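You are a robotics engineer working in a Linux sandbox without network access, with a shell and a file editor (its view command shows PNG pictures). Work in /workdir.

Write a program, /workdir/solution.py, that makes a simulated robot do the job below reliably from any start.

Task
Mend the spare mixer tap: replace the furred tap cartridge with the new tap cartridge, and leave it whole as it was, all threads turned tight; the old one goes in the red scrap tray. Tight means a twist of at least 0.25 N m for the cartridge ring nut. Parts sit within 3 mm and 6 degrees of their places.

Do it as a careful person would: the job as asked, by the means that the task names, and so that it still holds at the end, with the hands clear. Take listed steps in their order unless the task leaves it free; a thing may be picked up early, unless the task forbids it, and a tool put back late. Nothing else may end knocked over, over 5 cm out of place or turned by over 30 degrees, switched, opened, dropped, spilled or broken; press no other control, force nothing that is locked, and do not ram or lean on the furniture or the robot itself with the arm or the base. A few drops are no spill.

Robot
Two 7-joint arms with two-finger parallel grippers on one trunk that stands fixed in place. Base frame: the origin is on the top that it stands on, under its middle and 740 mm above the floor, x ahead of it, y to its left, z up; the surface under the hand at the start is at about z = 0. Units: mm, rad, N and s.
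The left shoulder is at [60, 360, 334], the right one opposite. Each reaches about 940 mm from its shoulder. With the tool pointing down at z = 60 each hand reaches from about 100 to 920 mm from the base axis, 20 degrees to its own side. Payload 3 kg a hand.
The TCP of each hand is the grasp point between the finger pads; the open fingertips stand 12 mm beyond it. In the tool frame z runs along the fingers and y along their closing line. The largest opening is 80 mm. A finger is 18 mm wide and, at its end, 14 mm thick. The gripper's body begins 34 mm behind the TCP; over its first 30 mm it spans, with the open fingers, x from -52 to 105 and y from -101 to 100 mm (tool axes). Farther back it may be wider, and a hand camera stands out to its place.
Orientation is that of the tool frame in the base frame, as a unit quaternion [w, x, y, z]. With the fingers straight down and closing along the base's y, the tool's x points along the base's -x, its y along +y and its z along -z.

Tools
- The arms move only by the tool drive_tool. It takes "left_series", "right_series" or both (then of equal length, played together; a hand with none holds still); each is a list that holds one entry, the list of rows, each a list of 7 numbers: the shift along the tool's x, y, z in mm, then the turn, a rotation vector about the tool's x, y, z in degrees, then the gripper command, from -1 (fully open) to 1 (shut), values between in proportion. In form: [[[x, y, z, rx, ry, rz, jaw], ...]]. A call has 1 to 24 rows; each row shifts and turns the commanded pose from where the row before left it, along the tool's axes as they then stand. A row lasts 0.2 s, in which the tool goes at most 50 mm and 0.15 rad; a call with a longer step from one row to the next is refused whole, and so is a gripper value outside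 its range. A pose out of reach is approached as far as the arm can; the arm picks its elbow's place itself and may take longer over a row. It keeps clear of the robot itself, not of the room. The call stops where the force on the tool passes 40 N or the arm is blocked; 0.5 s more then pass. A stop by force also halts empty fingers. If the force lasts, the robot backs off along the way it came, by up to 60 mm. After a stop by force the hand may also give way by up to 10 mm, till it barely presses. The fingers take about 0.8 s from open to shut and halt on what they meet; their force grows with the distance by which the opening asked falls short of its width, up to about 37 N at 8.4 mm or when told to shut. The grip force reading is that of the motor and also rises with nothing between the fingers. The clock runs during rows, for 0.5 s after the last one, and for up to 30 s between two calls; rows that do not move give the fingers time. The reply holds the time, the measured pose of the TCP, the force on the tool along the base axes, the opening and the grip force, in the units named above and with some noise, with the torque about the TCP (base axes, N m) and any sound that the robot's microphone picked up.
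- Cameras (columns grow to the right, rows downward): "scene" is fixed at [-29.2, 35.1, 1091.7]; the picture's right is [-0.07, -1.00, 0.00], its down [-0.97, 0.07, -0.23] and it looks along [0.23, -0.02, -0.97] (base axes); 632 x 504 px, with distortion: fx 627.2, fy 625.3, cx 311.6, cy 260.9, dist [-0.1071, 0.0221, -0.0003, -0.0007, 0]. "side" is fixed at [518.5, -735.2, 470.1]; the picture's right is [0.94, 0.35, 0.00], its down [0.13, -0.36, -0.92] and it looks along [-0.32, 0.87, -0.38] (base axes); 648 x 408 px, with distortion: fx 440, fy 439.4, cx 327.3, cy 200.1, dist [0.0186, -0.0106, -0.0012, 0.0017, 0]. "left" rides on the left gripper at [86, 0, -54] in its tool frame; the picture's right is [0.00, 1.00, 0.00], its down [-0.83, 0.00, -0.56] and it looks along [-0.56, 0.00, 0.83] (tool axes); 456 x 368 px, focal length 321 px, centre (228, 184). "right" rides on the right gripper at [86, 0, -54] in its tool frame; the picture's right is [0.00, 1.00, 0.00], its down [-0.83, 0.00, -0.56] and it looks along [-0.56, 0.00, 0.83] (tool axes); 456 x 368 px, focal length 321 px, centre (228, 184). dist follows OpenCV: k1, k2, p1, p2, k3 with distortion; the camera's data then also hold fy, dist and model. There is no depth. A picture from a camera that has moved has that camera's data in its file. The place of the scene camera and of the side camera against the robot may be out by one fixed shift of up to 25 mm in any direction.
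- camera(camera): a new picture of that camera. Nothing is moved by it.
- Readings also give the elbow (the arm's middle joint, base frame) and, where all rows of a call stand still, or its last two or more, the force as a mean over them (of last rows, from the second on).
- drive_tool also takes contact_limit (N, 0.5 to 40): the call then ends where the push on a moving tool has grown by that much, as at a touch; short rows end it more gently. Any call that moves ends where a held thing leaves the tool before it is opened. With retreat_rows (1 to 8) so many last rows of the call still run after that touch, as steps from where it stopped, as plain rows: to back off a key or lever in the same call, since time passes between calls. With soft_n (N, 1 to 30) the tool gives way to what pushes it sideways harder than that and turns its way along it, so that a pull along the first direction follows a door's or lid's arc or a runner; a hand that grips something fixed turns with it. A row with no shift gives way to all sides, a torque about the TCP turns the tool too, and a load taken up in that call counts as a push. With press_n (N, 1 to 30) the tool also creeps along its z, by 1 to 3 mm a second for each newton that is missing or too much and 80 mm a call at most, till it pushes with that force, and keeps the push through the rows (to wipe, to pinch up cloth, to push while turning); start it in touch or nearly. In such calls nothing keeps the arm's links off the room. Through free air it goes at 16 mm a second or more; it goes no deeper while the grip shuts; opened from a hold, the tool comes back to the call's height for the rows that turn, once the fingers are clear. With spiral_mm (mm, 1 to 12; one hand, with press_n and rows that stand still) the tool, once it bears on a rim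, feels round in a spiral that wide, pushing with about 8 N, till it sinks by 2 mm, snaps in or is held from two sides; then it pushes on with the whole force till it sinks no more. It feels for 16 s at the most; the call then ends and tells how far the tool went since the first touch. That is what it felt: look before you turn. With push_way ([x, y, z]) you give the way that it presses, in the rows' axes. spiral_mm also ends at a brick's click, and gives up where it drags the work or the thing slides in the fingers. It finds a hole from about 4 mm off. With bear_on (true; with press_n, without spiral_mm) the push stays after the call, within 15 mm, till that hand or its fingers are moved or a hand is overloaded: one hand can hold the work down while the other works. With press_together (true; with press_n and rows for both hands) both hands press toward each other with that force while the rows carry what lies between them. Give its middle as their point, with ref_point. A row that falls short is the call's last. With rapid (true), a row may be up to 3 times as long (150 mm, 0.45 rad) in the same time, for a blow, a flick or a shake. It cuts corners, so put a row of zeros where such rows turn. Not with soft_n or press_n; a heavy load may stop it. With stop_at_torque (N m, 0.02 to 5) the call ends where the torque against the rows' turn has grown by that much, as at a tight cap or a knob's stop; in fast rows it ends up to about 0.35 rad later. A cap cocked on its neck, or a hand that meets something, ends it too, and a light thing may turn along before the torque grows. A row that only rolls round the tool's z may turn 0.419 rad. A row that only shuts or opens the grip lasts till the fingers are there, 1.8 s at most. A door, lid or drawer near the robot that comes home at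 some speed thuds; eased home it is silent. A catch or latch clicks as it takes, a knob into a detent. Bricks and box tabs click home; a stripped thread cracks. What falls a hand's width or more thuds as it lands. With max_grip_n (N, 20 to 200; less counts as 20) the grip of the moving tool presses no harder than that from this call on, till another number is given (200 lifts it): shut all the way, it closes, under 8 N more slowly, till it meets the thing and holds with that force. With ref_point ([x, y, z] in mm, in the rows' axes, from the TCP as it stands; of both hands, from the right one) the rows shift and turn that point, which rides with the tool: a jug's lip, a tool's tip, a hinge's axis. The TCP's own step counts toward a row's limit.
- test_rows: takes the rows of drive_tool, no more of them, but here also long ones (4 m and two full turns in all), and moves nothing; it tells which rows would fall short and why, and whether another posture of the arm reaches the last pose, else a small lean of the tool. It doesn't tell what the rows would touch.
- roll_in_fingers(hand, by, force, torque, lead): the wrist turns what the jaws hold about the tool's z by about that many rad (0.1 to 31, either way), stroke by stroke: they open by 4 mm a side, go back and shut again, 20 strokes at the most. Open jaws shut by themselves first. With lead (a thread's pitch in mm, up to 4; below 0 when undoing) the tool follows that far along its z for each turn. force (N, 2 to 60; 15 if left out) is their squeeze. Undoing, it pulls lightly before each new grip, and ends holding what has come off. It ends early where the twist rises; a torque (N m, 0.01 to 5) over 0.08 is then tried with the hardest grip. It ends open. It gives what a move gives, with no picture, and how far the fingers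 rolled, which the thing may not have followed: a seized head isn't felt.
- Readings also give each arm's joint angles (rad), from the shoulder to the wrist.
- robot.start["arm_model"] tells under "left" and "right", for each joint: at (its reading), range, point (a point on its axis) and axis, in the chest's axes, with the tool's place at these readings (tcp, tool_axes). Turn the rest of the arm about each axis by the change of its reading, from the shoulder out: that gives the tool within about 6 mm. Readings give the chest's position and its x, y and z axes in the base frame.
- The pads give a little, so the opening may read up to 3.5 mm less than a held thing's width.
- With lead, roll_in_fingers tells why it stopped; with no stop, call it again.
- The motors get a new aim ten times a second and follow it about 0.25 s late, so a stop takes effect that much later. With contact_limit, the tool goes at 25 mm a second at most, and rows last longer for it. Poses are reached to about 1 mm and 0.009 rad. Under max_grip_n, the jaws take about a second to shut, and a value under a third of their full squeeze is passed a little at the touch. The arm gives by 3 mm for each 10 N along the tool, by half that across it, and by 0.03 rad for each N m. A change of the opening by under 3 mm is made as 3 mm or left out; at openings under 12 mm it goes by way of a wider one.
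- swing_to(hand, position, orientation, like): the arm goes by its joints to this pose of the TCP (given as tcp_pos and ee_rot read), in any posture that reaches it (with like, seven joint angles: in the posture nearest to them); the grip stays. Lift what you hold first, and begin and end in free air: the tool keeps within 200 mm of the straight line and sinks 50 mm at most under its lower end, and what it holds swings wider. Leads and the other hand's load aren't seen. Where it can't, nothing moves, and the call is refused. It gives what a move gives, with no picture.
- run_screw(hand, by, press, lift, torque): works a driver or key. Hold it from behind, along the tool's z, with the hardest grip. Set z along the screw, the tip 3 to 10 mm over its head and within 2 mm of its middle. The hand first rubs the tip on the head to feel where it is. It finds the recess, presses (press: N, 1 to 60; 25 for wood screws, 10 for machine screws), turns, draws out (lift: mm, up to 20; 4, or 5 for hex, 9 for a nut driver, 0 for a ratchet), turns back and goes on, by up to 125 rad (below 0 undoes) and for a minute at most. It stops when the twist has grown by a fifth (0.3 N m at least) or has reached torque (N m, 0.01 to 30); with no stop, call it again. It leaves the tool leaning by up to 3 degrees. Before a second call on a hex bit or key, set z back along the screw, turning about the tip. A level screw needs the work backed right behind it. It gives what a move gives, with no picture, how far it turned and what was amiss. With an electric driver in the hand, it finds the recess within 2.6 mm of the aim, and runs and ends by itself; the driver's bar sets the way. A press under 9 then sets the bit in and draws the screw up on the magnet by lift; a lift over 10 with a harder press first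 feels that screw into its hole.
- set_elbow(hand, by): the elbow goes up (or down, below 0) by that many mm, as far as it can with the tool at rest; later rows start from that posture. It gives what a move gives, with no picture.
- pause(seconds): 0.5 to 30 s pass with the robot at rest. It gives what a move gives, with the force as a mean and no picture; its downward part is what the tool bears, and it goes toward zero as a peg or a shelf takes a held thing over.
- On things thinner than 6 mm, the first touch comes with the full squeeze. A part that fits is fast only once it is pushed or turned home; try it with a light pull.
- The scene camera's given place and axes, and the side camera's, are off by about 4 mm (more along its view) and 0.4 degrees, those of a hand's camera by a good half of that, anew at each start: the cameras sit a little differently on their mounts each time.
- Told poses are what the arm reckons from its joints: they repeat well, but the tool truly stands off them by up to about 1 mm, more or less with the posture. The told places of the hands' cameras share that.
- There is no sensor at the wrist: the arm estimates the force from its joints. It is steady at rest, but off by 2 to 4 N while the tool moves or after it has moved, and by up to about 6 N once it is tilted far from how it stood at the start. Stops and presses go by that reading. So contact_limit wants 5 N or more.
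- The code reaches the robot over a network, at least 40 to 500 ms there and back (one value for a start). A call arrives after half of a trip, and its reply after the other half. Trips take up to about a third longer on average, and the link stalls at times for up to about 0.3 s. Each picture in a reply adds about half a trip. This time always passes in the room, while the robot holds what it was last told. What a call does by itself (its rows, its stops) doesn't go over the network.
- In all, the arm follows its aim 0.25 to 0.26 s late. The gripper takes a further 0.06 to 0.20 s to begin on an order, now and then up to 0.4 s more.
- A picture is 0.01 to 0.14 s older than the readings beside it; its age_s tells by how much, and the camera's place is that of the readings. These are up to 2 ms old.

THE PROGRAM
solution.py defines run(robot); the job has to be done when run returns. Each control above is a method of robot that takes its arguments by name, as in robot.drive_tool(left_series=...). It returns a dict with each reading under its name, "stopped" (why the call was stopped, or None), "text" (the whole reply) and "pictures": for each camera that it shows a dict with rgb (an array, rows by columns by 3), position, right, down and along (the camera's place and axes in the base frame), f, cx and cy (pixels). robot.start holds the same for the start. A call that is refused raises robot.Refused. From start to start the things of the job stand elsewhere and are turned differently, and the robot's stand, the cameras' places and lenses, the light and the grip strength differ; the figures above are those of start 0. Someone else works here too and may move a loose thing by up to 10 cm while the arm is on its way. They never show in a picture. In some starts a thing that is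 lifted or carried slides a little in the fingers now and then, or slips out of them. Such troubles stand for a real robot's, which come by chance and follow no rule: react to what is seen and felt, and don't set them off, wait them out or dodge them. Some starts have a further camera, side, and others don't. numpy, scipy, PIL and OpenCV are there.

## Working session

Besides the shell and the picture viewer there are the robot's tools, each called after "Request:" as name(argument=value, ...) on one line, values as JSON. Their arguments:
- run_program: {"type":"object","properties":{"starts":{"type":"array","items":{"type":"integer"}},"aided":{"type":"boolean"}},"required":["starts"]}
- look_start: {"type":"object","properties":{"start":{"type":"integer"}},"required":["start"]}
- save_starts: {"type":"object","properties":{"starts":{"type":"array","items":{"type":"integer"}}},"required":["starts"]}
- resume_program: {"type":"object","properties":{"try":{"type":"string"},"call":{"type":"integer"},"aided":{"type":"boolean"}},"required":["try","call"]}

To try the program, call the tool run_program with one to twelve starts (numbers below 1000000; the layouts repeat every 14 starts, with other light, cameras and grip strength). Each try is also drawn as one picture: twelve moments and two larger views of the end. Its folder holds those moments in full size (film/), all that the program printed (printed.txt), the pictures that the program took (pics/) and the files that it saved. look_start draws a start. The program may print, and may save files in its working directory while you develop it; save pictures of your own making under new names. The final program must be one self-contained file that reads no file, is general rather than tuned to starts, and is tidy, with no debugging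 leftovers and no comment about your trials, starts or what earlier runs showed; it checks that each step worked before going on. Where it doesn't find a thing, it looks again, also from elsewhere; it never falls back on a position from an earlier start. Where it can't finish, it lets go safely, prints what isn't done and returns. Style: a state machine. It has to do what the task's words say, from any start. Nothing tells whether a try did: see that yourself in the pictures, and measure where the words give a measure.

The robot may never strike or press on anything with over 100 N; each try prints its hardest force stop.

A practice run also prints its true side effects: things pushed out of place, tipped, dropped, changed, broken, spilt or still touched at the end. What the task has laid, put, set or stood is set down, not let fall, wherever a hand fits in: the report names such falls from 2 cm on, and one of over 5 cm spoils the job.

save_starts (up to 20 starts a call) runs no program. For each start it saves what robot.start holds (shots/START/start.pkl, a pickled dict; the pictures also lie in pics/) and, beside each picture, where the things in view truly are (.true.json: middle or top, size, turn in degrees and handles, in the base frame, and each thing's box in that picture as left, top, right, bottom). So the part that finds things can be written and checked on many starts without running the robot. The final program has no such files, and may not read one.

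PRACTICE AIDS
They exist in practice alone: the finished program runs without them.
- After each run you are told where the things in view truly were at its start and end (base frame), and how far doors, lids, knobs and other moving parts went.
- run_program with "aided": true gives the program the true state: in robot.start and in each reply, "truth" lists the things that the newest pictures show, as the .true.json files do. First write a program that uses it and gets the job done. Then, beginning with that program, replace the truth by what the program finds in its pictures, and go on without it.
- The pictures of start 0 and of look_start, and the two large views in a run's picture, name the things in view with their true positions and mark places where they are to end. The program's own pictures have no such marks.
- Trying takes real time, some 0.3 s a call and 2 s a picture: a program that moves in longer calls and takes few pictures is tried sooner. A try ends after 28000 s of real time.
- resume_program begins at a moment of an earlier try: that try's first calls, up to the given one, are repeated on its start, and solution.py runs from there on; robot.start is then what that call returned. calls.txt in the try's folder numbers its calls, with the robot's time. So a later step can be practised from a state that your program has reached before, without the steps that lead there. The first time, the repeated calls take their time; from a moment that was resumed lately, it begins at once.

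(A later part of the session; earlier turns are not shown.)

```bash
cd /workdir; sed -n 480,943p dev/src/f_job.py
```

```text
        self.room.things["tray's rim"] = [
            Block(self.tray.foot + out * level(heading + turn), TRAY_RIM, 0, heading + turn, (0, along))
            for turn, (out, along) in zip((0, 90, 180, 270), (TRAY, TRAY[::-1]) * 2)]

    # Seeing.

    def overhead(self):
        view = View(self.robot.camera(camera="scene")["pictures"]["scene"])
        view.origin = view.told_origin + self.scene_shift
        return view

    def spot_layout(self):
        """Take from the pictures so far where the things roughly are, and map the room round them."""
        def first(spot):
            return next((found for found in map(spot, self.overheads + self.close_views) if found is not None), None)

        tap, tray, blue = None if self.measured else first(spot_tap), first(spot_tray), first(spot_blue)
        if tap is not None:
            self.tap = Lie.standing(tap)
            self.room.things["tap"] = [Block(tap, 150, 125)]
            self.arms.sort(key=lambda arm: abs(apart(tap, arm.shoulder) - 500))
        if tray is not None:
            self.place_tray(*tray)
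        if blue is not None:
            self.note(NEW, Lie.standing(blue))
        self.map_room()

    def see_past(self, arm):
        """Take one more picture from above; first the arm moves aside, if it hides the tap's surroundings."""
        poses = arm.aloft(np.sign(arm.shoulder[1]) * np.arange(30.0, -70, -10))
        forearm = np.linspace(*arm.joints(poses)[:2], 8)
        gaps = distance_to_segment(forearm, self.tap.foot, self.overheads[0].origin).min(axis=0)
        if gaps[0] < 150:
            arm.reach(poses, arm.cost(poses, 0) - gaps, 0)
        self.overheads.append(self.overhead())
        self.spot_layout()

    def map_room(self):
        small = [(thing.foot, half[0] + 10) for thing, half in ((self.tap, PLATE), (self.tray, TRAY)) if thing]
        self.room.map(self.overheads, self.close_views, small)

    def see_tap(self, view):
        """Where this picture shows the tap; seen from the pose of the work, it shares that pose's errors."""
        found = fit(assembly(filter(self.on_tap, self.lies)), self.tap, [view], (0.7, 0.7, 0.7, 0, 0, 0))
        return found.lie if found.share > SEEN else self.tap

    def see_on_tap(self, part, view):
        """The part's lie on the tap, or None if this picture looks more like the tap without it."""
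        tap = self.see_tap(view)
        if part is LEVER:
            lies = [Lie.standing(tap.foot, part.seat + rise, turn) for rise in (0, 6) for turn in range(0, 360, 6)]
            lever = search(part.solids, lies, view, 0, (1, 1, 3, 0, 0, 5)).lie
            tap = Lie.standing(tap.foot, tap.foot[2], lever.heading)
        rest = assembly(other for other in self.lies if other is not part and self.on_tap(other))
        heights = part.seat + np.arange(-2, 13, 0.5)
        gains = [Outline(rest + [solid.lifted(z) for solid in part.solids], tap, view).gain(tap) for z in heights]
        if max(gains) - Outline(rest, tap, view).gain(tap) < (-20 if part is NUT else 60):
            return None
        return Lie.standing(tap.foot, heights[np.argmax(gains)], tap.heading)

    def see_again(self, part, least):
        """Check from close by that the part is where it was, and bring its lie on the table up to date."""
        view = self.arm.look()
        if self.on_tap(part):
            return self.see_on_tap(part, view) is not None
        found = search(part.solids, [self.lies[part]], view, 14, FLAT)
        if found.share > SEEN:
            self.note(part, found.lie)
        return found.share > least

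    def see_held(self, view):
        """Measure how the part lies in the fingers now: it may have slid down or swung."""
        tool, long = self.arm.tool(), self.part in (OLD, NEW)
        leeway = (0.7 * long, 2, 4, 0, 3 * long, 0)
        guesses = [self.hold.lie.nudged(np.array([*tool.axes[2] * -slide, 0, swing, 0]))
                   for slide, swing in [(0, 0), (3.5, 0), (7, 0), (12, 0)] + [(0, 7), (0, -7)] * long]
        fits = [fit(self.part.solids, guess.out_of(tool), [view], leeway, tool) for guess in guesses]
        found = max(fits, key=lambda found: found.gain * (1.12 if found is fits[0] else 1))
        if found.share > (0.15 if abs(self.hold.upright_pitch) < 30 else 0.28):
            self.take_up(found.lie)

    def check_seat(self, part, z):
        """Tell whether a picture shows the part on the tap at this height, and facing the tap's way."""
        lie = self.see_on_tap(part, self.arm.look())
        return lie is not None and abs(lie.foot[2] - z) < 3 and abs(wrap(lie.heading - self.tap.heading)) < 4

    def shows_in_tray(self, view):
        """Tell whether this picture shows something of the old cartridge's size amid the tray's red."""
        points = GRID + 0.7 * TRAY_RIM * UP
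        red = (view.from_above(view.red, points) > 0.5) & (apart(GRID, self.tray.foot) < 190)
        if not red.any():
            return False
        inside = cv2.fillConvexPoly(np.zeros(red.shape, np.uint8), cv2.convexHull(max(blobs(red), key=len)), 1)
        other = cv2.erode(inside, disc(2)) & (view.from_above(~view.red & ~view.table, points) > 0.5)
        return cv2.morphologyEx(other, cv2.MORPH_OPEN, disc(2)).any()

    def find_tray(self):
        """The tray is not where it was: look for it from above. Returns its middle and heading."""
        self.put_away(self.arm)
        found = spot_tray(self.overhead())
        self.bring_out(self.arm)
        if found is None:
            raise Trouble("the scrap tray is not to be seen")
        return found

    def look_at(self, place, distance, unlike=None):
        """A hand's picture of a place from this far, if possible from another side than a given view; or None."""
        target = point(place, 110 if self.measured and apart(place, self.tap.foot) < 30 else 15)
        yaws, pitches, farther = np.array(list(product(np.arange(0, 360, 15.0), (0, -15, -30, 15), (0, 100)))).T
        poses = np.c_[np.tile(target, (len(yaws), 1)), yaws, pitches]
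        poses[:, :3] -= tool_axes(poses) @ CAMERA + (distance + farther[:, None]) * (tool_axes(poses) @ CAMERA_AIM)
        poses[:, 2] = np.maximum(poses[:, 2], HAND_HEIGHT)
        costs = abs(pitches + 5) / 3 + farther / 3
        if unlike:
            costs += np.maximum(75 - abs(wrap(poses[:, 3] - bearing(target - unlike.origin))), 0) / 2
        return None if self.reach_by_either(poses, costs, 0, [], 80.0) is None else self.arm.look()

    def places_to_search(self, last):
        """Where a part was last, then what has changed as seen from above, then all over the table."""
        yield last
        for arm in self.arms:
            self.put_away(arm)
        spots = self.strange_spots(self.overhead(), last, 900, self.overheads[0])
        yield from sorted(spots, key=lambda spot: apart(spot, last))[:6]
        places = GRID[45::45, 10::45].reshape(-1, 3)
        places = places[self.room.clearance(places, 0.0, self.arm, self.room.things) > 0]
        yield from places[np.argsort(apart(places, last))][:20]

    def strange_spots(self, view, near, span, before=None):
        """Places where this picture shows something small that is not known, or that an earlier one did not show."""
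        def in_sight(spot):
            ray = spot + 20 * UP + np.arange(0, 400, 8)[:, None] * unit(view.origin - spot)
            looker = None if before else self.arm
            return self.room.clearance(ray[ray[:, 2] < view.origin[2]], 0.0, looker, self.room.things).min() > -10

        blocks = [block for name, blocks in self.room.things.items() for block in blocks
                  if name not in ("unseen", "tray") and (block.height > 20 or not before)]
        known = view.covered(block.corners() for block in blocks) | (view.unchanged(before) if before else False)
        return list(filter(in_sight, spot_loose(view, known, near, span)))

    def surface(self, place):
        """The height of what a thing at this place rests on."""
        for thing, half, z in ((self.tap, PLINTH, 18.0), (self.tap, PLATE, 6.5), (self.tray, TRAY, TRAY_FLOOR)):
            if (abs(thing.local(point(place, 0))[:2]) < half).all():
                return z
        return 0.0

    def unexplained(self, view):
        """This view without the edges of the tap and of the other parts."""
        others = view.covered(lie.at(solid.places) for part, lie in self.lies.items() for solid in part.solids)
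        return view.without(ndimage.binary_dilation(others), self.tap.at(Outline(TAP, self.tap, view).places))

    def losses_at(self, places, span):
        """How often the present part has been lost within this span of each place."""
        return sum(apart(places, place) < span for part, place in self.losses if part is self.part)

    def guesses(self, part, view, place):
        """The lies that this picture suggests for the part round the place, the likeliest first."""
        spots = self.strange_spots(view, place, 190)
        spots = [spot for spot in spots if view.project(spot)[1] < 0.8 * len(view.rgb)][:5]
        spots += [place] * all(apart(spot, place) > 20 for spot in spots)
        plain = self.unexplained(view)
        fits = [search(part.solids, part.rests(spot, self.surface(spot)), plain, 20, FLAT) for spot in spots]
        lies = [found.lie for found in sorted(fits, key=lambda found: -found.share) if found.share > GLIMPSED]
        lies = [lie for lie in lies if self.losses_at(lie.at(part.middle), 12) < 3][:3]
        seated = self.see_on_tap(part, view) if apart(place, self.tap.foot) < 150 else None
        return [seated] * (seated is not None) + lies

    def confirm(self, part, guess, first):
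        """Look at a guess closely from another side. Returns the part's lie, if both pictures show it."""
        place = guess.at(part.middle)
        second = self.look_at(place, 175, first)
        if second is None:
            return None
        if place[2] > 65:
            return self.see_on_tap(part, second)
        views = [self.unexplained(view) for view in (first, second)]
        self.close_views[10:] = self.close_views[10:][-4:] + views
        found = search(part.solids, part.rests(place, self.surface(place)), views[1], 12, FLAT)
        if self.arm is self.worker:     # only its camera is measured well enough for two views to agree
            flat, free = (best_of(fit(part.solids, lie, views, leeway) for lie in (guess, found.lie))
                          for leeway in (FLAT, FREE))
            found = free if free.gain > 1.25 * flat.gain else flat
        column, row = np.maximum(second.project(found.lie.at(part.middle)).astype(int) - 25, 0)
        blue = second.blue[row:row + 50, column:column + 50].sum() > 375
        return found.lie if found.share > GLIMPSED and blue == (part is NEW) else None

    # Choosing poses.

    def yaw_window(self, z, most, opening):
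        """With the hand over the tap: the widest range of yaw, up to the given one, that it has at this height."""
        arm = self.worker
        yaws = bearing(self.tap.foot - arm.shoulder) + arm.twist_middle + np.arange(-140, 141, 5.0)
        poses = poses_over(self.tap.foot, z, yaws)
        room = np.minimum(arm.clearance(poses, ["tap"] + [part.name for part in (LEVER, NUT, OLD, NEW)], opening), 45)
        steps = most // 5
        while steps > 5:
            least = np.lib.stride_tricks.sliding_window_view(room, steps + 1).min(axis=1)
            first = np.argmax(least - abs(np.arange(len(least)) - len(least) / 2) / 10)
            if least[first] < 8:
                steps -= 1
                continue
            barred = [end for end, beyond in ((first, -6), (first + steps, 6))
                      if not arm.can_turn(poses[first + steps // 2], poses[end] + [0, 0, -2, beyond, 0])]
            if not barred:
                return yaws[first], yaws[first + steps]
            room[barred] = 0
        raise Stuck("there is no room to turn the hand over the tap")

    def rate_lever_turns(self):
        """With the hand over the tap: what speaks against each turn of the hand for pressing the lever on."""
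        arm = self.worker
        poses = poses_over(self.tap.foot, LEVER.seat + LEVER.grip, self.tap.heading + LEVER_TURNS)
        costs = arm.cost(poses, HOVER, ["tap"] + [part.name for part in (LEVER, NUT, OLD, NEW)], 68.0)
        cramped = [np.isinf(cost) or not arm.can_turn(pose, raised(pose, -14)) for pose, cost in zip(poses, costs)]
        return np.minimum(costs + abs(wrap(LEVER_TURNS)) / 12 + 20 * np.array(cramped), 80)

    def grasps(self, part, lie):
        """Poses that take hold of the part, with its width at each and what speaks against each."""
        axis, floor, slanted = lie.axes[:, 2], part.lowest(lie), 8 < lie.tilt < 172
        if slanted:
            yaws = bearing(axis) + np.array([0.0, 180.0])
        elif part is LEVER:
            yaws = bearing(lie.axes[:, 0]) + (LEVER_TURNS if lie.tilt < 90 else np.array([90, -90, 70, -70, 110, -110]))
        else:
            yaws = np.arange(0, 360, 15.0)
        against = np.zeros(len(yaws))
        if part is LEVER and lie.tilt <= 8:
            against = 1.5 * self.lever_costs
        options = []
        for (rank, (height, width)), (yaw, cost), pitch in product(enumerate(part.grips), zip(yaws, against), PITCHES):
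            if pitch and self.on_tap(part) and not slanted:
                continue
            pose = np.r_[lie.at((0, 0, height)), yaw, pitch]
            rise = max(floor + 1 + least_height(pitch) - pose[2], 0)
            pose = raised(pose, rise)
            if rise > 6 or not straddles(pose, width, part, lie):
                continue
            hold = Hold(part, lie.within(Lie.of_tool(pose)))
            if part is OLD:
                cost += abs(pitch)
            else:
                cost += 1.2 * min(abs(hold.upright_pitch), 25) + 2 * hold.best_pitch()[1]
            options.append((pose, width, cost + 12 * (rank if lie.tilt < 45 else len(part.grips) - 1 - rank)))
        return [np.array(column) for column in zip(*options)]

    def rough_grasps(self, part, lie, opening):
        """Poses at any yaw that have the part between the fingers, which will turn it as they close."""
        places = lie.at([part.middle, part.halfway])
        poses = [pose_at(place, max(place[2] + rise, part.lowest(lie) + least_height(pitch) + 0.5), yaw, pitch)
                 for place, rise, yaw, pitch in product(places, (0, 6), range(0, 360, 15), (0, -20, -40, 18, 30, 40))
                 if part.lowest(lie) + least_height(pitch) - hang(TIP_CORNERS, pitch) < place[2] - 2]
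        poses = [pose for pose in poses if straddles(pose, opening - 9, part, lie)]
        return np.unique(np.reshape(poses, (-1, 5)), axis=0)

    def rim_costs(self, poses, opening):
        """Rules out the grasps that would have the tray's rim between the fingers, and so take the tray along."""
        between = np.linspace((0, -opening / 2, 4), (0, opening / 2, 4), 17)
        points = poses[:, None, :3] + between @ np.swapaxes(tool_axes(poses), -1, -2)
        gaps = np.min([block.distance(points) for block in self.room.things["tray's rim"]], axis=(0, 2))
        return np.where(gaps > 9, 0.0, np.inf)

    def free_places(self):
        """Up to 400 places of free table within the taker's reach, and the room round each."""
        places = GRID[::3, ::3].reshape(-1, 3)
        reach = apart(places, self.taker().shoulder)
        places = places[(places[:, 0] > 80) & (apart(places, self.tap.foot) < 520) & (reach > 320) & (reach < 780)]
        room = self.room.clearance(places + 15 * UP, 0.0, self.arm)
        between = np.linspace(places, self.tap.foot, 12) + 40 * UP
        usable = (room > 26) & (self.room.clearance(between, 0.0, self.arm, self.room.things).min(axis=0) > 0)
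        if not usable.any():
            raise Stuck(f"there is no room for the {self.part.name}")
        every = usable.sum() // 400 + 1
        return places[usable][::every], room[usable][::every]

    def free_spots(self, pitch):
        """Poses at this pitch that set the held part down on free table, so that it can well be taken again."""
        arm, part, fall = self.arm, self.part, self.hold.fall(pitch)
        places, room = self.free_places()
        wanted = 45 if abs(pitch - self.hold.upright_pitch) < 8 else 90
        costs = apart(places, self.tap.foot) / 12 - np.minimum(room, wanted) / 2

        yaws = np.arange(0, 360, 20.0)
        shifts = places[:, None] @ np.eye(3, 5)
        poses = shifts + [self.hold.pose_for((0, 0), fall, yaw, pitch) for yaw in yaws]
        again = shifts + poses_over((0, 0), part.grip, yaws)
        lie = self.hold.lie.out_of(Lie.of_tool(self.hold.pose_for((0, 0), 0, 0, pitch)))
        righting = self.grasps(part, lie) if part is NEW and lie.tilt > 60 else None
        if part is LEVER:
            again[..., 3] += lie.heading + LEVER_TURNS[self.lever_costs.argmin()]
        elif righting:
            again[..., 2:] = righting[0][righting[2].argmin(), 2:] + np.outer(yaws, (0, 1, 0))
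        load, arm.load = arm.load, NO_LOAD
        regrasp = self.taker().cost(again, HOVER, ["arms"] * (arm is not self.taker()), 80.0)
        arm.load = load
        regrasp = regrasp if part is LEVER or righting else regrasp.min(axis=1, keepdims=True)
        twisting = abs(arm.polar(poses)[..., 3] - arm.polar(arm.pose)[3]) / 30
        costs = costs[:, None] + twisting + np.minimum(regrasp, 200) + arm.cost(poses, 35, opening=70.0)
        best = np.arange(len(places)), costs.argmin(axis=1)
        return poses[best], costs[best]

    def tray_poses(self):
        """Poses that set the old cartridge in the tray, standing or lying; steep ones as a last resort."""
        arm, poses, costs = self.arm, [], []
        outward = bearing(self.tray.foot - arm.shoulder)
        place, steepest = self.tray.foot + 8 * level(outward), -30 if self.handovers < 2 else -45
        for pitch, twist in product(np.arange(steepest, 21, 5.0), range(-120, 121, 30)):
            tilt = abs(wrap(pitch - self.hold.upright_pitch))
            if not self.hold.fall(pitch):
                pose = self.hold.pose_for(place, TRAY_FLOOR, outward + twist, pitch)
                pose[:2] += (place - self.hold.lie.out_of(Lie.of_tool(pose)).at(OLD.halfway))[:2]
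                poses.append(pose)
                costs.append(0.8 * min(tilt, abs(tilt - 90)))
        poses = np.array(poses).reshape(-1, 5)
        return poses, costs + arm.cost(poses, HOVER, ["tray", "tray's rim"], 50.0)

    # Going places.

    def reach_by_either(self, poses, costs, back, ignore, opening):
        """Let whichever hand can go and wait so far behind the best of these poses. Returns that pose, or None."""
        for arm in sorted(self.arms, key=lambda arm: arm is not self.taker()) if len(poses) else ():
            total = costs + arm.cost(poses, back, ignore + ["arms"] * (arm is not self.arm), opening)
            if np.isfinite(total).any():
                self.bring_out(arm).jaws(opening)
                pose = arm.reach(poses, total, back)
                if pose is not None:
                    return pose
        return None

    def put_away(self, arm):
        """An idle arm goes up and aside; one beside the tap points away from it, to leave the most room."""
        outward = np.sign(arm.shoulder[1])
        if arm.way_back is None:
            poses = arm.aloft(outward * np.arange(30.0, -70, -10))
            poses = np.vstack([poses[arm.clearance(poses) > arm.ROOMY], arm.home])
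            if arm.reach(poses, np.arange(len(poses)), 0) is None:
                raise Stuck(f"the {arm.side} arm cannot withdraw")
            arm.swing(arm.pose)
            arm.way_back = arm.polar(arm.pose)[0]
        beside = self.tap and apart(self.tap.foot, arm.shoulder) < 420 and arm is not self.arms[0]
        if beside and len(self.fitted) < 3 and abs(arm.polar(arm.pose)[0] - arm.way_back) < 1:
            arm.sweep(outward * np.clip(abs(wrap(bearing(arm.shoulder - self.tap.foot))) - 10, 80, 150))

    def bring_out(self, arm):
        for other in self.arms:
            if other is not arm:
                self.put_away(other)
        if arm.way_back is not None:
            turn = arm.polar(arm.pose)[0]
            for turn in np.linspace(turn, arm.way_back, int(np.ceil(abs(turn - arm.way_back) / 50)) + 1)[1:]:
                arm.swing(arm.aloft(turn))
        self.arm, arm.way_back = arm, None
        return arm

    # Handling.

    def approach(self, pose):
        if self.arm.move(pose, step=8, rest=2, contact_limit=12):
            self.arm.barred.append(pose)
            for part, lie in list(self.lies.items()):
                if part is not self.part and not self.on_tap(part) and apart(lie.foot, pose) < 130:
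                    self.lose(part, lie.at(part.middle))
            raise Trouble(f"something is in the way of the {self.part.name}")
        self.arm.settle(0.8)

    def close_on(self, width):
        self.arm.grip = self.arm.jaws(width + 6, width + 3, width, width - 3, 0, 0)
        if abs(self.arm.grip - width) > 4.5:
            self.lose(self.part, self.arm.pose)
            raise Trouble(f"the fingers closed to {self.arm.grip:.0f} mm, not on the {self.part.name}")

    def get_clear(self):
        """Draw the held part off the tap, or lift it off the table."""
        arm, lie = self.arm, self.held()
        low = self.part.lowest(lie)
        if apart(lie.foot, self.tap.foot) < 20 and low > 30:
            top = STEM_TOP if self.on_tap(OLD) or self.on_tap(NEW) else MOUTH
            arm.move(raised(arm.pose, max(top + 18 - low, 5)), step=4, rest=1)
        elif low < CARRY_HEIGHT:
            distance = (CARRY_HEIGHT - low) / max(np.cos(np.radians(arm.pose[4])), 0.6)
            arm.retreat(backed_off(arm.pose, distance), step=10, rest=1)

    def lift(self):
        self.get_clear()
        self.see_held(self.arm.look())

    def touch_down(self, z):
        """Lower the held part till it rests on the surface at this height. Returns how it lies then."""
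        arm = self.arm
        self.see_held(arm.look())
        fall = self.hold.fall(arm.pose[4])
        floor = z + hang(TIP_CORNERS, arm.pose[4]) + 1
        arm.lower(raised(arm.pose, max(z + (fall or -3) - self.part.lowest(self.held()), floor - arm.pose[2])))
        lie = self.held()
        if self.part.lowest(lie) > z + fall + 10:
            self.note_obstacle(lie.foot, self.part.lowest(lie))
            raise Trouble(f"the {self.part.name} has touched something on its way down")
        arm.ease()
        self.note(self.part, lie)
        return lie

    def release(self):
        arm = self.arm
        width = float(arm.read("opening"))
        self.hold, arm.load = None, NO_LOAD
        arm.slacken()
        arm.jaws(width + 3, width + 9, width + 26)
        arm.retreat(backed_off(arm.pose, 35))
        arm.retreat(raised(arm.pose, max(HOVER - 35, HAND_HEIGHT - arm.pose[2])), rest=1)
        arm.settle()

    def lower_and_let_go(self):
        arm = self.arm
        if self.hold:
            arm.move(pose_at(arm.pose, least_height(arm.pose[4]) + 2, *arm.pose[3:]), step=3, contact_limit=7)
        if arm.opening == 0:
            self.release()

    def nut_pose(self, place, yaw):
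        undone = THREAD_TURN - np.clip(self.screwed, 0, THREAD_TURN)
        return pose_at(place, NUT.seat + NUT.grip + THREAD_PITCH * undone / 360, yaw)

    def grip_nut(self, yaw, again=False):
        """Take hold of the ring nut on its thread: coming from afar, or again after a stroke."""
        self.part, arm, pose = NUT, self.bring_out(self.worker), self.nut_pose(self.axis, yaw)
        if again:
            arm.move(self.nut_pose(arm.measured(), arm.pose[3]))
            arm.slacken()
            arm.jaws(NUT.width + 16)
            arm.drive(np.linspace(arm.pose, pose, int(np.ceil(abs(yaw - arm.pose[3]) / 22)) + 1)[1:])
            arm.settle()
        else:
            arm.jaws(NUT.width + 24)
            if arm.reach(pose[None], [0], HOVER) is None:
                raise Stuck("the hand cannot get at the ring nut")
            self.approach(pose)
            arm.pose = pose
        self.close_on(NUT.width)
        return arm

    def stroke(self, yaw, **options):
        """Turn the gripped nut to this yaw, following its thread; screwing on, bear on it a little."""
        arm, start = self.arm, self.arm.measured()
        pose = raised(self.nut_pose(self.axis, yaw), -1.5 * (yaw < arm.pose[3]))
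        rows = int(np.ceil(abs(yaw - arm.pose[3]) / 12))
        stopped = arm.drive([*np.linspace(arm.pose, pose, rows + 1)[1:], pose], **options)
        if abs(arm.pose[3] - start[3]) > 45:
            self.axis = pivot(start, arm.measured())    # the nut has led the hand round its true axis
        return stopped

    def press_lever(self):
        """Press the lever home with the shut fingers."""
        arm = self.arm
        arm.jaws(0)
        top = pose_at(self.tap.foot, LEVER.seat + 27 + FINGERTIP, arm.pose[3])
        arm.move(raised(top, 40))
        arm.lower(top)
        arm.press(35, 6)
        arm.move(raised(top, 40))
        arm.jaws(68)


def run(robot):
    Job(robot).run()
```

```bash
cd /workdir; cat dev/src/e_motion.py
```

```text
# ------------------------------------------------------------------------------------ motion

LAYERS = np.linspace(0, 275, 16)    # whatever is large and has not been seen past counts as this high
MARGIN = 22.0                       # by so much a large thing may be mapped too big
STIFFNESS = 2.3                     # N for each mm that the hand is held back along its fingers
MAST = [((0, 0, 0), (0, 0, 60), 45), ((-60, 0, 92), (50, 0, 92), 33), ((-10, 0, 100), (-190, 0, 1000), 24)]

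# The hand in the tool's axes: balls (x, y, z, radius), corners (x, z), and points of the fingers from their pads.
FINGERTIP = 12.3
HAND = np.array([(x, y, z, 27) for x in (-24, 8) for y in (-76, -38, 0, 38, 76) for z in (-60, -85)]
                + [(86, 0, -54, 22), (55, 0, -72, 16), (-46, 0, -48, 8)]
                + [(0, 0, z, 54) for z in (-130, -175, -220)], float)
TIP_CORNERS = np.array([(-9, FINGERTIP), (9, FINGERTIP)])
BODY_CORNERS = np.array([(-52, -44.5), (96, -49), (-52, -130)])
FINGERS = np.array(list(product((-9.5, 0, 9.5), (-22, -12, -1.5, 1.5, 12, 22), np.arange(13, -35, -4.0))))
CAMERA, CAMERA_AIM = np.array([86.0, 0.0, -54.0]), np.array([-0.62, 0.0, 0.78])
NO_LOAD = np.zeros((0, 4))

# Balls along the forearm: how far back from the wrist, how far inward, and their radius.
FOREARM = np.array([(0, 0, 56), (0, 78, 54), (75, 80, 45), (145, 50, 48), (215, 0, 58)], float)


def hang(corners, pitch):
    """How far the lowest of these corners of the hand is under the TCP."""
    pitch = np.radians(pitch)
    return (np.stack([np.sin(pitch), np.cos(pitch)], axis=-1) @ corners.T).max(axis=-1)


def least_height(pitch):
    """How low over a level surface the TCP may go."""
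    return max(hang(TIP_CORNERS, pitch), hang(BODY_CORNERS, pitch) + 4.5)


def straddles(pose, width, part, lie):
    """Tell whether the fingers, at this pose and so wide apart, are clear of the part."""
    fingers = lie.local(Lie.of_tool(pose).at(FINGERS + np.sign(FINGERS) * [0, width / 2, 0]))
    return not any(solid.holds(fingers).any() for solid in part.solids)


class Block:
    """An upright box with rounded corners; with no half length and half width, a cylinder."""

    def __init__(self, place, height, radius, heading=0.0, half=(0.0, 0.0)):
        self.middle, self.height, self.radius = point(place, 0), height, radius
        self.axes, self.half = level(heading + np.array([0.0, 90.0])), np.array(half, float)

    def corners(self):
        ways = level(np.arange(15, 360, 30.0))
        rim = self.middle + (np.sign(ways @ self.axes.T) * self.half) @ self.axes + self.radius * ways
        return np.vstack([rim, rim + self.height * UP])

    def distance(self, points):
        aside = np.linalg.norm(np.maximum(abs((points - self.middle) @ self.axes.T) - self.half, 0), axis=-1)
        return np.hypot(np.maximum(aside - self.radius, 0), np.maximum(points[..., 2] - self.height, 0))


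class Room:
    """What the hands must keep clear of."""

    def __init__(self):
        self.to_wall = np.zeros(GRID.shape[:2])
        self.to_clutter = np.zeros((len(LAYERS), *GRID.shape[:2]))
        self.things = {}        # name: blocks
        self.arms = []

    def columns(self):
        return MAST + [(point(arm.shoulder, 0), point(arm.shoulder, z), radius)
                       for arm in self.arms for z, radius in ((70, 82), (334, 60))]

    def map(self, overhead, close, small):
        """Map the large things and the walls. Space is free where a view shows the table through it."""
        def shows_table(view, z=0.0):
            return ndimage.binary_erosion(view.from_above(view.table, GRID + z * UP) > 0.5, iterations=1 + int(z / 100))

        def around(place, radius):
            return apart(GRID, place) < radius

        seen = np.any([shows_table(view) for view in overhead], axis=0)
        hidden = [(overhead[0].on_level(overhead[0].project(point(arm.shoulder, z)), 0), 110 + z / 6)
                  for arm in self.arms for z in range(0, 420, 30)]
        free = np.any([seen, GRID[..., 0] < 0] + [around(*patch) for patch in small + hidden], axis=0)
        solid = cv2.morphologyEx((~free).astype(np.uint8), cv2.MORPH_CLOSE, disc(3))
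        large = cv2.dilate(cv2.morphologyEx(solid, cv2.MORPH_OPEN, disc(90 / CELL)), disc(44 / CELL)) & solid
        bare = np.any([shows_table(view) for view in close], axis=0)
        footing = cv2.morphologyEx(large & ~bare, cv2.MORPH_OPEN, disc(9))
        large = ndimage.binary_propagation(footing, mask=large)     # with no footing, it was only hidden from above
        empty = [np.any([~large] + [shows_table(view, z) for view in overhead + close], axis=0) for z in LAYERS]
        self.to_clutter = ndimage.distance_transform_edt(empty, sampling=(LAYERS[1], CELL, CELL))

        for view in close:
            seen |= shows_table(view) & around(view.origin, 1.3 * view.origin[2])
        inside = cv2.morphologyEx(seen.astype(np.uint8), cv2.MORPH_OPEN, disc(6)).astype(bool)
        for arm in self.arms:
            inside |= around(arm.shoulder, 170) | around(arm.home, 140)
        hull = cv2.convexHull(np.argwhere(inside)[:, ::-1].astype(np.int32))
        self.to_wall = ndimage.distance_transform_edt(cv2.fillConvexPoly(np.zeros_like(solid), hull, 1)) * CELL - 20

    def clearance(self, centres, radii, mover=None, ignore=()):
        """How far each of these balls is from the nearest obstacle, the table apart."""
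        z = centres[..., 2]
        cells = np.array([z / LAYERS[1], *np.moveaxis((centres - GRID[0, 0])[..., :2] / CELL, -1, 0)])
        gap = np.hypot(ndimage.map_coordinates(self.to_clutter, cells, order=1, mode="nearest"),
                       np.maximum(z - LAYERS[-1], 0)) + MARGIN * ("margin" in ignore)
        gap = np.minimum(gap, ndimage.map_coordinates(self.to_wall, cells[1:], order=1, mode="nearest"))
        for name, blocks in self.things.items():
            for block in () if name in ignore else blocks:
                gap = np.minimum(gap, block.distance(centres))
        limbs = [limb for arm in self.arms if arm is not mover and "arms" not in ignore for limb in arm.limbs()]
        for a, b, radius in () if "robot" in ignore else self.columns() + limbs:
            gap = np.minimum(gap, distance_to_segment(centres, np.array(a, float), np.array(b, float)) - radius)
        return gap - radii


class Arm:
    """One arm: its reach, its way round obstacles, and the calls that move it."""

    UPPER, FORE, WRIST_BACK, WRIST_ASIDE = 326.6, 392.8, 207.0, 88.0
    SPAN = (196.0, 702.0)       # least and greatest distance from the shoulder to the wrist
    ROOMY, TIGHT = 16.0, 3.0    # the clearance wanted on the way, and the least at a grasp

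    def __init__(self, robot, side, room):
        self.robot, self.side, self.room = robot, side, room
        self.reply = robot.start
        self.shoulder = np.array([60.0, 360.0 if side == "left" else -360.0, 334.0])
        self.twist_middle = 45.0 if side == "right" else -45.0
        self.pose = np.zeros(5)                     # the commanded pose
        self.pose = self.home = self.measured()
        self.way_back = None                        # where its sweep out of the way began
        self.opening = 80.0                         # the commanded opening
        self.load = NO_LOAD                         # balls round the held part, in the tool's axes
        self.grip = 0.0                             # the opening at which that part is held
        self.latched = False                        # whether the last catch that it heard snapped in, or popped out
        self.barred = []                            # poses at which it has fallen short or met something
        self.mount = np.zeros(6)                    # the error of the hand camera's told place
        room.arms.append(self)

    # Readings.

    def call(self, control, **arguments):
        self.reply = getattr(self.robot, control)(**arguments)
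        for sound in re.findall(r"\b(?:snap|pop)\b", self.reply["text"]):
            self.latched = sound == "snap"

    def read(self, name):
        return np.array(self.reply[f"{self.side}_{name}"], float)

    def tool(self):
        return Lie(self.read("tcp_pos"), Rotation.from_quat(np.roll(self.read("ee_rot"), -1)).as_matrix())

    def measured(self):
        pose = pose_of(self.read("tcp_pos"), self.tool().axes)
        pose[3] = self.pose[3] + wrap(pose[3] - self.pose[3])
        return pose

    def force(self):
        return self.read("mean force" if f"{self.side}_mean force" in self.reply else "wrist_force")

    def look(self):
        return View(self.robot.camera(camera=self.side)["pictures"][self.side]).correct(self.mount)

    # The arm's shape, reckoned for the posture with the elbow up.

    def polar(self, pose):
        """Bearing and distance from the shoulder, height, twist of the wrist, and pitch."""
        away = pose[..., :3] - self.shoulder
        twist = wrap(pose[..., 3] - bearing(away) - self.twist_middle) + self.twist_middle
        return np.stack([bearing(away), np.hypot(away[..., 0], away[..., 1]), pose[..., 2], twist, pose[..., 4]], -1)

    def unpolar(self, polar):
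        place = self.shoulder + level(polar[..., 0]) * polar[..., 1:2]
        return np.stack([place[..., 0], place[..., 1], polar[..., 2], polar[..., 0] + polar[..., 3], polar[..., 4]], -1)

    def joints(self, poses):
        """The elbow, the wrist, and the margin of reach at these poses."""
        fingers = tool_axes(poses)[..., 2]
        flange = poses[..., :3] - self.WRIST_BACK * fingers
        across = level(bearing(flange - self.shoulder) + 90)
        aside = unit(np.cross(fingers, across))
        wrist = flange - self.WRIST_ASIDE * aside
        span = np.linalg.norm(wrist - self.shoulder, axis=-1, keepdims=True)
        toward = (wrist - self.shoulder) / span
        along = (self.UPPER ** 2 - self.FORE ** 2 + span ** 2) / (2 * span)
        upward = unit(UP - toward * toward[..., 2:])
        elbow = self.shoulder + along * toward + np.sqrt(np.maximum(self.UPPER ** 2 - along ** 2, 0)) * upward
        polar = self.polar(poses)
        forearm = unit(wrist - elbow)
        bend = np.degrees(np.arctan2((forearm * aside).sum(axis=-1), (forearm * fingers).sum(axis=-1)))
        skew = np.degrees(np.arcsin(abs((fingers * across).sum(axis=-1))))
        margins = [span[..., 0] - self.SPAN[0], self.SPAN[1] - span[..., 0],
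                   1.5 * (bend + 19), 3 * (30 + np.clip(bend, 0, 45) / 3 - skew),
                   150 - abs(polar[..., 3] - self.twist_middle), 156 - abs(polar[..., 0])]
        return elbow, wrist, np.min(margins, axis=0)

    def posture(self, pose):
        """The joint angles of the posture with the elbow up, near enough to choose it by."""
        elbow, wrist, _ = self.joints(pose)
        turn = bearing(wrist - self.shoulder)
        upper, fore, fingers = (np.degrees(np.arctan2(limb @ level(turn), limb[2])) for limb in
                                (elbow - self.shoulder, wrist - elbow, tool_axes(pose)[:, 2]))
        upper, fore, mirror = upper - 14.6, fore % 360 + 12.1, np.sign(self.twist_middle)
        twist = self.polar(pose)[3] + wrap(self.polar(pose)[0] - turn)
        return np.radians([mirror * turn, upper, 0, fore - upper, 0, wrap(fingers - fore), -mirror * twist])

    def limbs(self):
        elbow, wrist, _ = self.joints(self.pose)
        across, axes = level(self.polar(self.pose)[0] + 90), tool_axes(self.pose)
        palm = self.pose[:3] - 60 * axes[:, 2]
        return [(self.shoulder - 70 * across, self.shoulder + 70 * across, 52), (self.shoulder, elbow, 62),
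                (elbow, wrist, 70), (wrist, palm, 70), (palm - 70 * axes[:, 1], palm + 70 * axes[:, 1], 60)]

    def clearance(self, poses, ignore=(), opening=None):
        """The clearance of the hand, its load and the forearm at each pose; below 0 if out of reach."""
        half = (self.opening if opening is None else opening) / 2
        fingers = [(0, sign * (half + out), z, radius) for sign in (-1, 1)
                   for out, z, radius in ((8, 2, 11), (11, -12, 13), (14, -26, 15))]
        balls = np.vstack([HAND, fingers, self.load])
        elbow, wrist, reach = self.joints(poses)
        centres = poses[..., None, :3] + balls[:, :3] @ np.swapaxes(tool_axes(poses), -1, -2)
        inward = level(bearing(wrist - self.shoulder) + 2 * self.twist_middle)
        forearm = wrist[..., None, :] + FOREARM[:, :2] @ np.stack([unit(elbow - wrist), inward], axis=-2)
        gaps = self.room.clearance(np.concatenate([centres, forearm], axis=-2), np.r_[balls[:, 3], FOREARM[:, 2]],
                                   self, ignore)
        over_table = poses[..., 2] - hang(BODY_CORNERS, poses[..., 4])
        return np.where(reach < 0, reach - 100, np.minimum(gaps.min(axis=-1), over_table))

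    # Planning.

    def cost(self, poses, back, ignore=(), opening=None):
        """What speaks against each pose, come to from so far back: little room, a folded arm, a twisted wrist."""
        way = np.stack([backed_off(poses, distance) for distance in np.linspace(0, back, 3 if back else 1)])
        room = self.clearance(way, ignore, opening).min(axis=0)
        strain = np.maximum(30 - self.joints(poses)[2], 0) + abs(self.polar(poses)[..., 3]) / 20
        for pose in self.barred:
            strain += 50 * (apart(poses, pose) + abs(wrap(poses[..., 3:] - pose[3:])).sum(axis=-1) < 70)
        return np.where(room > self.TIGHT, strain - np.minimum(room, 40) / 2 - np.minimum(room, 15) + 35, np.inf)

    def routes(self, goal):
        """Free ways to the goal, the lowest first; each is a list of legs, each an array of poses."""
        a, b = self.polar(self.pose), self.polar(goal)
        ends = self.clearance(np.array([self.pose, goal]))
        wanted = min(self.ROOMY, ends.min() - 1)
        share = np.linspace(0, 1, 21)[:, None]
        early, late = np.clip(2.5 * share, 0, 1), np.clip(2.5 * share - 1.5, 0, 1)
        turns = [(share, share), (early, early), (late, late)]
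        if abs(a[4] - b[4]) > 20:
            turns += [(early, late), (late, early)]
        low, high = sorted((a[2], b[2]))
        rises = (0, 25, 55, 90, 140, 200, 270, 340, -90, -180)
        heights = [None] + [high + rise for rise in rises if high + rise >= low]
        for height, bulge, turn in product(heights, (0, 60, -60, 140, -140), turns):
            across = a + (b - a) * np.hstack([share, share, share, *turn])
            across[:, 1] += bulge * np.sin(np.pi * share[:, 0])
            if height is not None:
                across[:, 2] = height
            legs = [np.linspace(a, across[0], 9), across, np.linspace(across[-1], b, 9)]
            legs = [self.unpolar(leg) for leg in legs if np.ptp(leg, axis=0).max() > 0.01]
            way = np.vstack([goal, *legs])
            away = np.minimum(*(np.linalg.norm((way - end)[:, :3], axis=1) for end in (self.pose, goal)))
            if (self.clearance(way) >= np.maximum(wanted, np.minimum(away / 8 - 8, 7))).all():
                yield legs

    def series(self, poses, openings=None):
        poses = np.vstack([self.pose, poses])
        axes = tool_axes(poses)
        shifts = np.einsum("nij,ni->nj", axes[:-1], np.diff(poses[:, :3], axis=0))
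        turns = Rotation.from_matrix(np.swapaxes(axes[:-1], 1, 2) @ axes[1:]).as_rotvec(degrees=True)
        grips = 1 - np.array(openings or [self.opening] * len(shifts)) / 40
        return {f"{self.side}_series": [np.c_[shifts, turns, grips].tolist()]}

    def can_follow(self, poses):
        return not self.robot.test_rows(**self.series(poses)).get(f"{self.side} hand would fall short")

    def can_turn(self, start, end):
        """Tell whether the hand, now above the start, could turn to its yaw, go down to it and turn on to the end."""
        above = raised(start, self.pose[2] - start[2])
        turn = self.polar(start)[3] - self.polar(self.pose)[3]
        return self.can_follow([*np.linspace(above - [0, 0, 0, turn, 0], above, 4), *np.linspace(start, end, 4)])

    # Moving.

    def drive(self, poses, openings=None, **options):
        """Play these poses, one a row. Tells whether the call was stopped by a touch or a twist."""
        for first in range(0, len(poses), 24):
            batch = np.array(poses[first:first + 24])
            self.call("drive_tool", **self.series(batch, openings), **options)
            stopped = self.reply["stopped"] or ""
            short = "as far as the arm can" in self.reply["text"] or "arm near" in stopped
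            self.pose = batch[-1]
            if stopped or short:
                self.pose = raised(self.measured(), -self.force()[2] / STIFFNESS)
            if len(self.load) and self.read("opening") < self.grip - 3:
                raise Trouble("the part has slipped")
            if short or (stopped and not options) or "left the tool" in stopped:
                self.barred.append(batch[-1])
                kind = OutOfReach if short else Trouble
                raise kind(f"the {self.side} arm was stopped: {stopped or 'out of reach'}")
            if stopped:
                return True
        return False

    def steps(self, leg, step):
        """The leg cut into rows."""
        leg = np.vstack([self.pose, leg])
        leg[:, 3] = np.unwrap(leg[:, 3], period=360)
        change = np.diff(leg, axis=0)
        cost = np.maximum(np.linalg.norm(change[:, :3], axis=1) / step, np.hypot(change[:, 3], change[:, 4]) / 8)
        clock = np.r_[0, np.cumsum(cost + 1e-6)]
        ticks = np.linspace(0, clock[-1], int(np.ceil(clock[-1])) + 1)[1:]
        return np.stack([np.interp(ticks, clock, column) for column in leg.T], axis=1)

    def move(self, pose, step=20.0, rest=0, **options):
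        """Go straight to the pose, and rest there for so many rows."""
        return self.drive([*self.steps([pose], step)] + [pose] * rest, **options)

    def retreat(self, pose, **options):
        """Go straight toward the pose, as far as the arm can."""
        with suppress(OutOfReach):
            self.move(pose, **options)

    def travel(self, goal, then=()):
        """Go round the obstacles to the goal, if the arm can do that and then go on as told."""
        for _, legs in zip(range(5), self.routes(goal)):
            corners = [pose for leg in legs for pose in (leg[2::2] if len(leg) > 9 else leg[-1:])]
            if self.can_follow(corners + list(then) or [goal]):
                try:
                    for leg in legs:
                        self.drive(self.steps(leg, 25.0 if len(self.load) else 40.0))
                except OutOfReach:
                    return False
                return True
        return False

    def reach(self, poses, costs, back, onward=0.0):
        """Go and wait so far behind the best of these poses that the arm can go on to; return that pose."""
        poses = [poses[index] for index in np.argsort(costs)[:20] if np.isfinite(costs[index])]
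        for _ in range(3):
            self.raise_elbow()
            for pose in poses:
                if self.travel(backed_off(pose, back), [raised(pose, onward)]):
                    self.raise_elbow()
                    self.settle()
                    return pose
            if not poses or not self.make_room():
                break
        return None

    def make_room(self):
        """If the hand is hemmed in, go to a pose close by from which it can rise more freely."""
        shifts, share = (0, -50, 50), np.linspace(0, 1, 8)[:, None, None]
        changes = np.array(list(product(shifts, shifts, (0, 50), (0, -30, 30), (0, -self.pose[4], -20))))
        poses = self.pose + changes
        way = self.clearance(self.pose + share * changes)
        above = self.clearance(poses + share * np.outer(np.maximum(320 - poses[:, 2], 0), [0, 0, 1, 0, 0]))
        gains = np.minimum(above.min(axis=0), 25) - np.linalg.norm(changes, axis=1) / 20
        gains[way.min(axis=0) < min(way[0, 0], self.ROOMY) - 2] = -np.inf
        for index in np.argsort(-gains)[:10]:
            if gains[index] > gains[0] and self.can_follow([poses[index]]):
                self.move(poses[index], step=10)
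                return True
        return False

    def settle(self, tolerance=1.1):
        """In free air: if the reckoned pose has drifted from the measured one, go to it anew."""
        goal = self.pose
        for _ in range(2):
            error = self.measured() - goal
            if np.linalg.norm(error[:3]) > tolerance or abs(wrap(error[3:])).max() > 0.9:
                self.pose = self.measured()
                self.move(goal, rest=1)

    def jaws(self, *openings):
        """Take the fingers through these openings, one a row, and return the opening that they reach."""
        openings = np.clip(openings + openings[-1:], 0, 80).tolist()
        self.opening = openings[-1]
        self.drive([self.pose] * len(openings), openings)
        return float(self.read("opening"))

    def slacken(self):
        """Ease the squeeze before letting go, since opening from a hard grip can jolt the arm."""
        width = float(self.read("opening"))
        if self.opening == 0 and width > 16:
            self.jaws(width - 3, width - 3)

    def lower(self, pose):
        """Go down to the pose, the last of the way slowly, and stop at a touch."""
        near = raised(pose, np.clip(self.pose[2] - pose[2], 0, 9))
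        rows = [*self.steps([near], 4), *np.linspace(near, pose, 6)[1:], pose, pose]
        self.drive(rows, contact_limit=9)

    def press(self, force, depth):
        """Push straight down with up to this force, but no more than so deep, or till a catch snaps in."""
        z = floor = self.measured()[2]
        while (push := self.force()[2]) < force - 2 and z > floor - depth and not self.latched:
            self.move(raised(self.pose, -min(0.7 * (force - push) + 1, 9) / STIFFNESS), step=2, rest=3)
            sunk, z = z - self.measured()[2], self.measured()[2]
            if sunk < 0.4 and self.force()[2] < push + 1:
                break
        self.ease()

    def ease(self):
        """Take the push off what the hand bears on, without pulling at it."""
        z = self.measured()[2]
        for _ in range(3):
            if self.force()[2] > 6 and self.measured()[2] < z + 1:
                self.move(raised(self.pose, (self.force()[2] - 3) / STIFFNESS / 1.5), step=4, rest=2)
        self.pose = raised(self.measured(), -max(self.force()[2], 0) / STIFFNESS / 1.5)

    def feel_in(self):
        """Bear on a rim and feel round in a spiral, till what the hand holds sinks home."""
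        self.drive([self.pose] * 3, press_n=12, spiral_mm=4)
        self.pose = self.measured()

    def roll(self, **options):
        """Let the wrist screw on what the fingers hold. Tells whether the twist rose to the torque asked."""
        wrist = self.read("joint angles")[6]
        self.call("roll_in_fingers", hand=self.side, **options)
        turned = np.degrees(self.read("joint angles")[6] - wrist)
        self.pose = self.pose - [0, 0, 0, np.sign(self.twist_middle) * turned, 0]
        self.pose, self.opening = self.measured(), float(self.read("opening"))
        return "torque asked" in (self.reply["stopped"] or "")

    def untwist(self):
        """In free air: get back into the usual posture, if the wrist has been wound out of it."""
        self.raise_elbow()
        if abs(self.read("joint angles") - self.posture(self.pose)).max() > 0.8:
            if self.travel(raised(self.pose, max(330 - self.pose[2], 0))):
                self.swing(self.pose)

    def raise_elbow(self):
        rise = self.joints(self.pose)[0][2] - self.read("elbow")[2]
        if rise > 6:
            self.call("set_elbow", hand=self.side, by=float(rise + 10))

    def swing(self, pose):
        """Go to a pose in free air by the joints, into the posture with the elbow up."""
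        turn = np.roll(Rotation.from_matrix(tool_axes(pose)).as_quat(), 1)
        try:
            self.call("swing_to", hand=self.side, position=pose[:3].tolist(), orientation=turn.tolist(),
                      like=self.posture(pose).tolist())
        except self.robot.Refused:
            return
        self.pose = pose
        if self.reply["stopped"]:
            raise Stuck(f"the {self.side} arm has met something: {self.reply['stopped']}")

    def aloft(self, turn):
        """The high pose in which the arm points this way; behind the robot it stretches its elbow away."""
        distance = np.interp(np.abs(turn), (70, 110), (420, 490))
        return self.unpolar(np.stack(np.broadcast_arrays(turn, distance, 430.0, 0.0, 0.0), axis=-1))

    def sweep(self, turn):
        """Sweep round the shoulder till the arm points this way: slowly and by feel, as it may be unseen."""
        start = self.polar(self.pose)
        for end in np.linspace(start[0], turn, int(abs(turn - start[0]) // 50) + 2)[1:]:
            touched, arc = True, self.aloft(np.linspace(self.polar(self.pose)[0], end, 9))
            with suppress(OutOfReach):
                touched = self.drive(self.steps(arc[1:], 40.0), contact_limit=14)
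            if touched:
                self.move(self.aloft(self.polar(self.pose)[0] - 8 * np.sign(turn - start[0])))
            self.swing(self.pose)
            if touched:
                return


class Hold(NamedTuple):
    """A part in the fingers, with its lie in the tool's axes."""
    part: Part
    lie: Lie

    @property
    def upright_pitch(self):
        """The pitch at which the part would be upright."""
        return wrap(20 - np.degrees(np.arctan2(self.lie.axes[0, 2], -self.lie.axes[2, 2]))) - 20

    def pose_for(self, place, z, yaw, pitch=None):
        """The pose that has the part over the place, its lowest point at z; upright, if no pitch is given."""
        pose = pose_at(place, z, yaw, self.upright_pitch if pitch is None else pitch)
        lie = self.lie.out_of(Lie((0, 0, 0), tool_axes(pose)))
        pose[:3] -= point(lie.at(self.part.middle) if lie.tilt > 8 else lie.foot, self.part.lowest(lie))
        return pose

    def fall(self, pitch):
        """How far over a surface the part still is when the hand, at this pitch, can go no lower."""
        return max(least_height(pitch) - 1 - self.pose_for((0, 0), 0, 0, pitch)[2], 0)

    def best_pitch(self):
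        """The pitch for putting the part down on its foot or else on its side, and what speaks against it."""
        def cost(pitch):
            tilt = abs(pitch - self.upright_pitch)
            steady = tilt < self.part.tipping or abs(tilt - 90) < 3 and self.part is not NUT
            return (tilt + 1.5 * self.fall(pitch) if steady and self.fall(pitch) < 36 else 200 + abs(pitch) / 10), pitch

        pitches = np.linspace(np.clip(self.upright_pitch, -91, 50), 0, 47 if abs(self.upright_pitch) > 20 else 3)
        return min(map(cost, pitches))[::-1]
```

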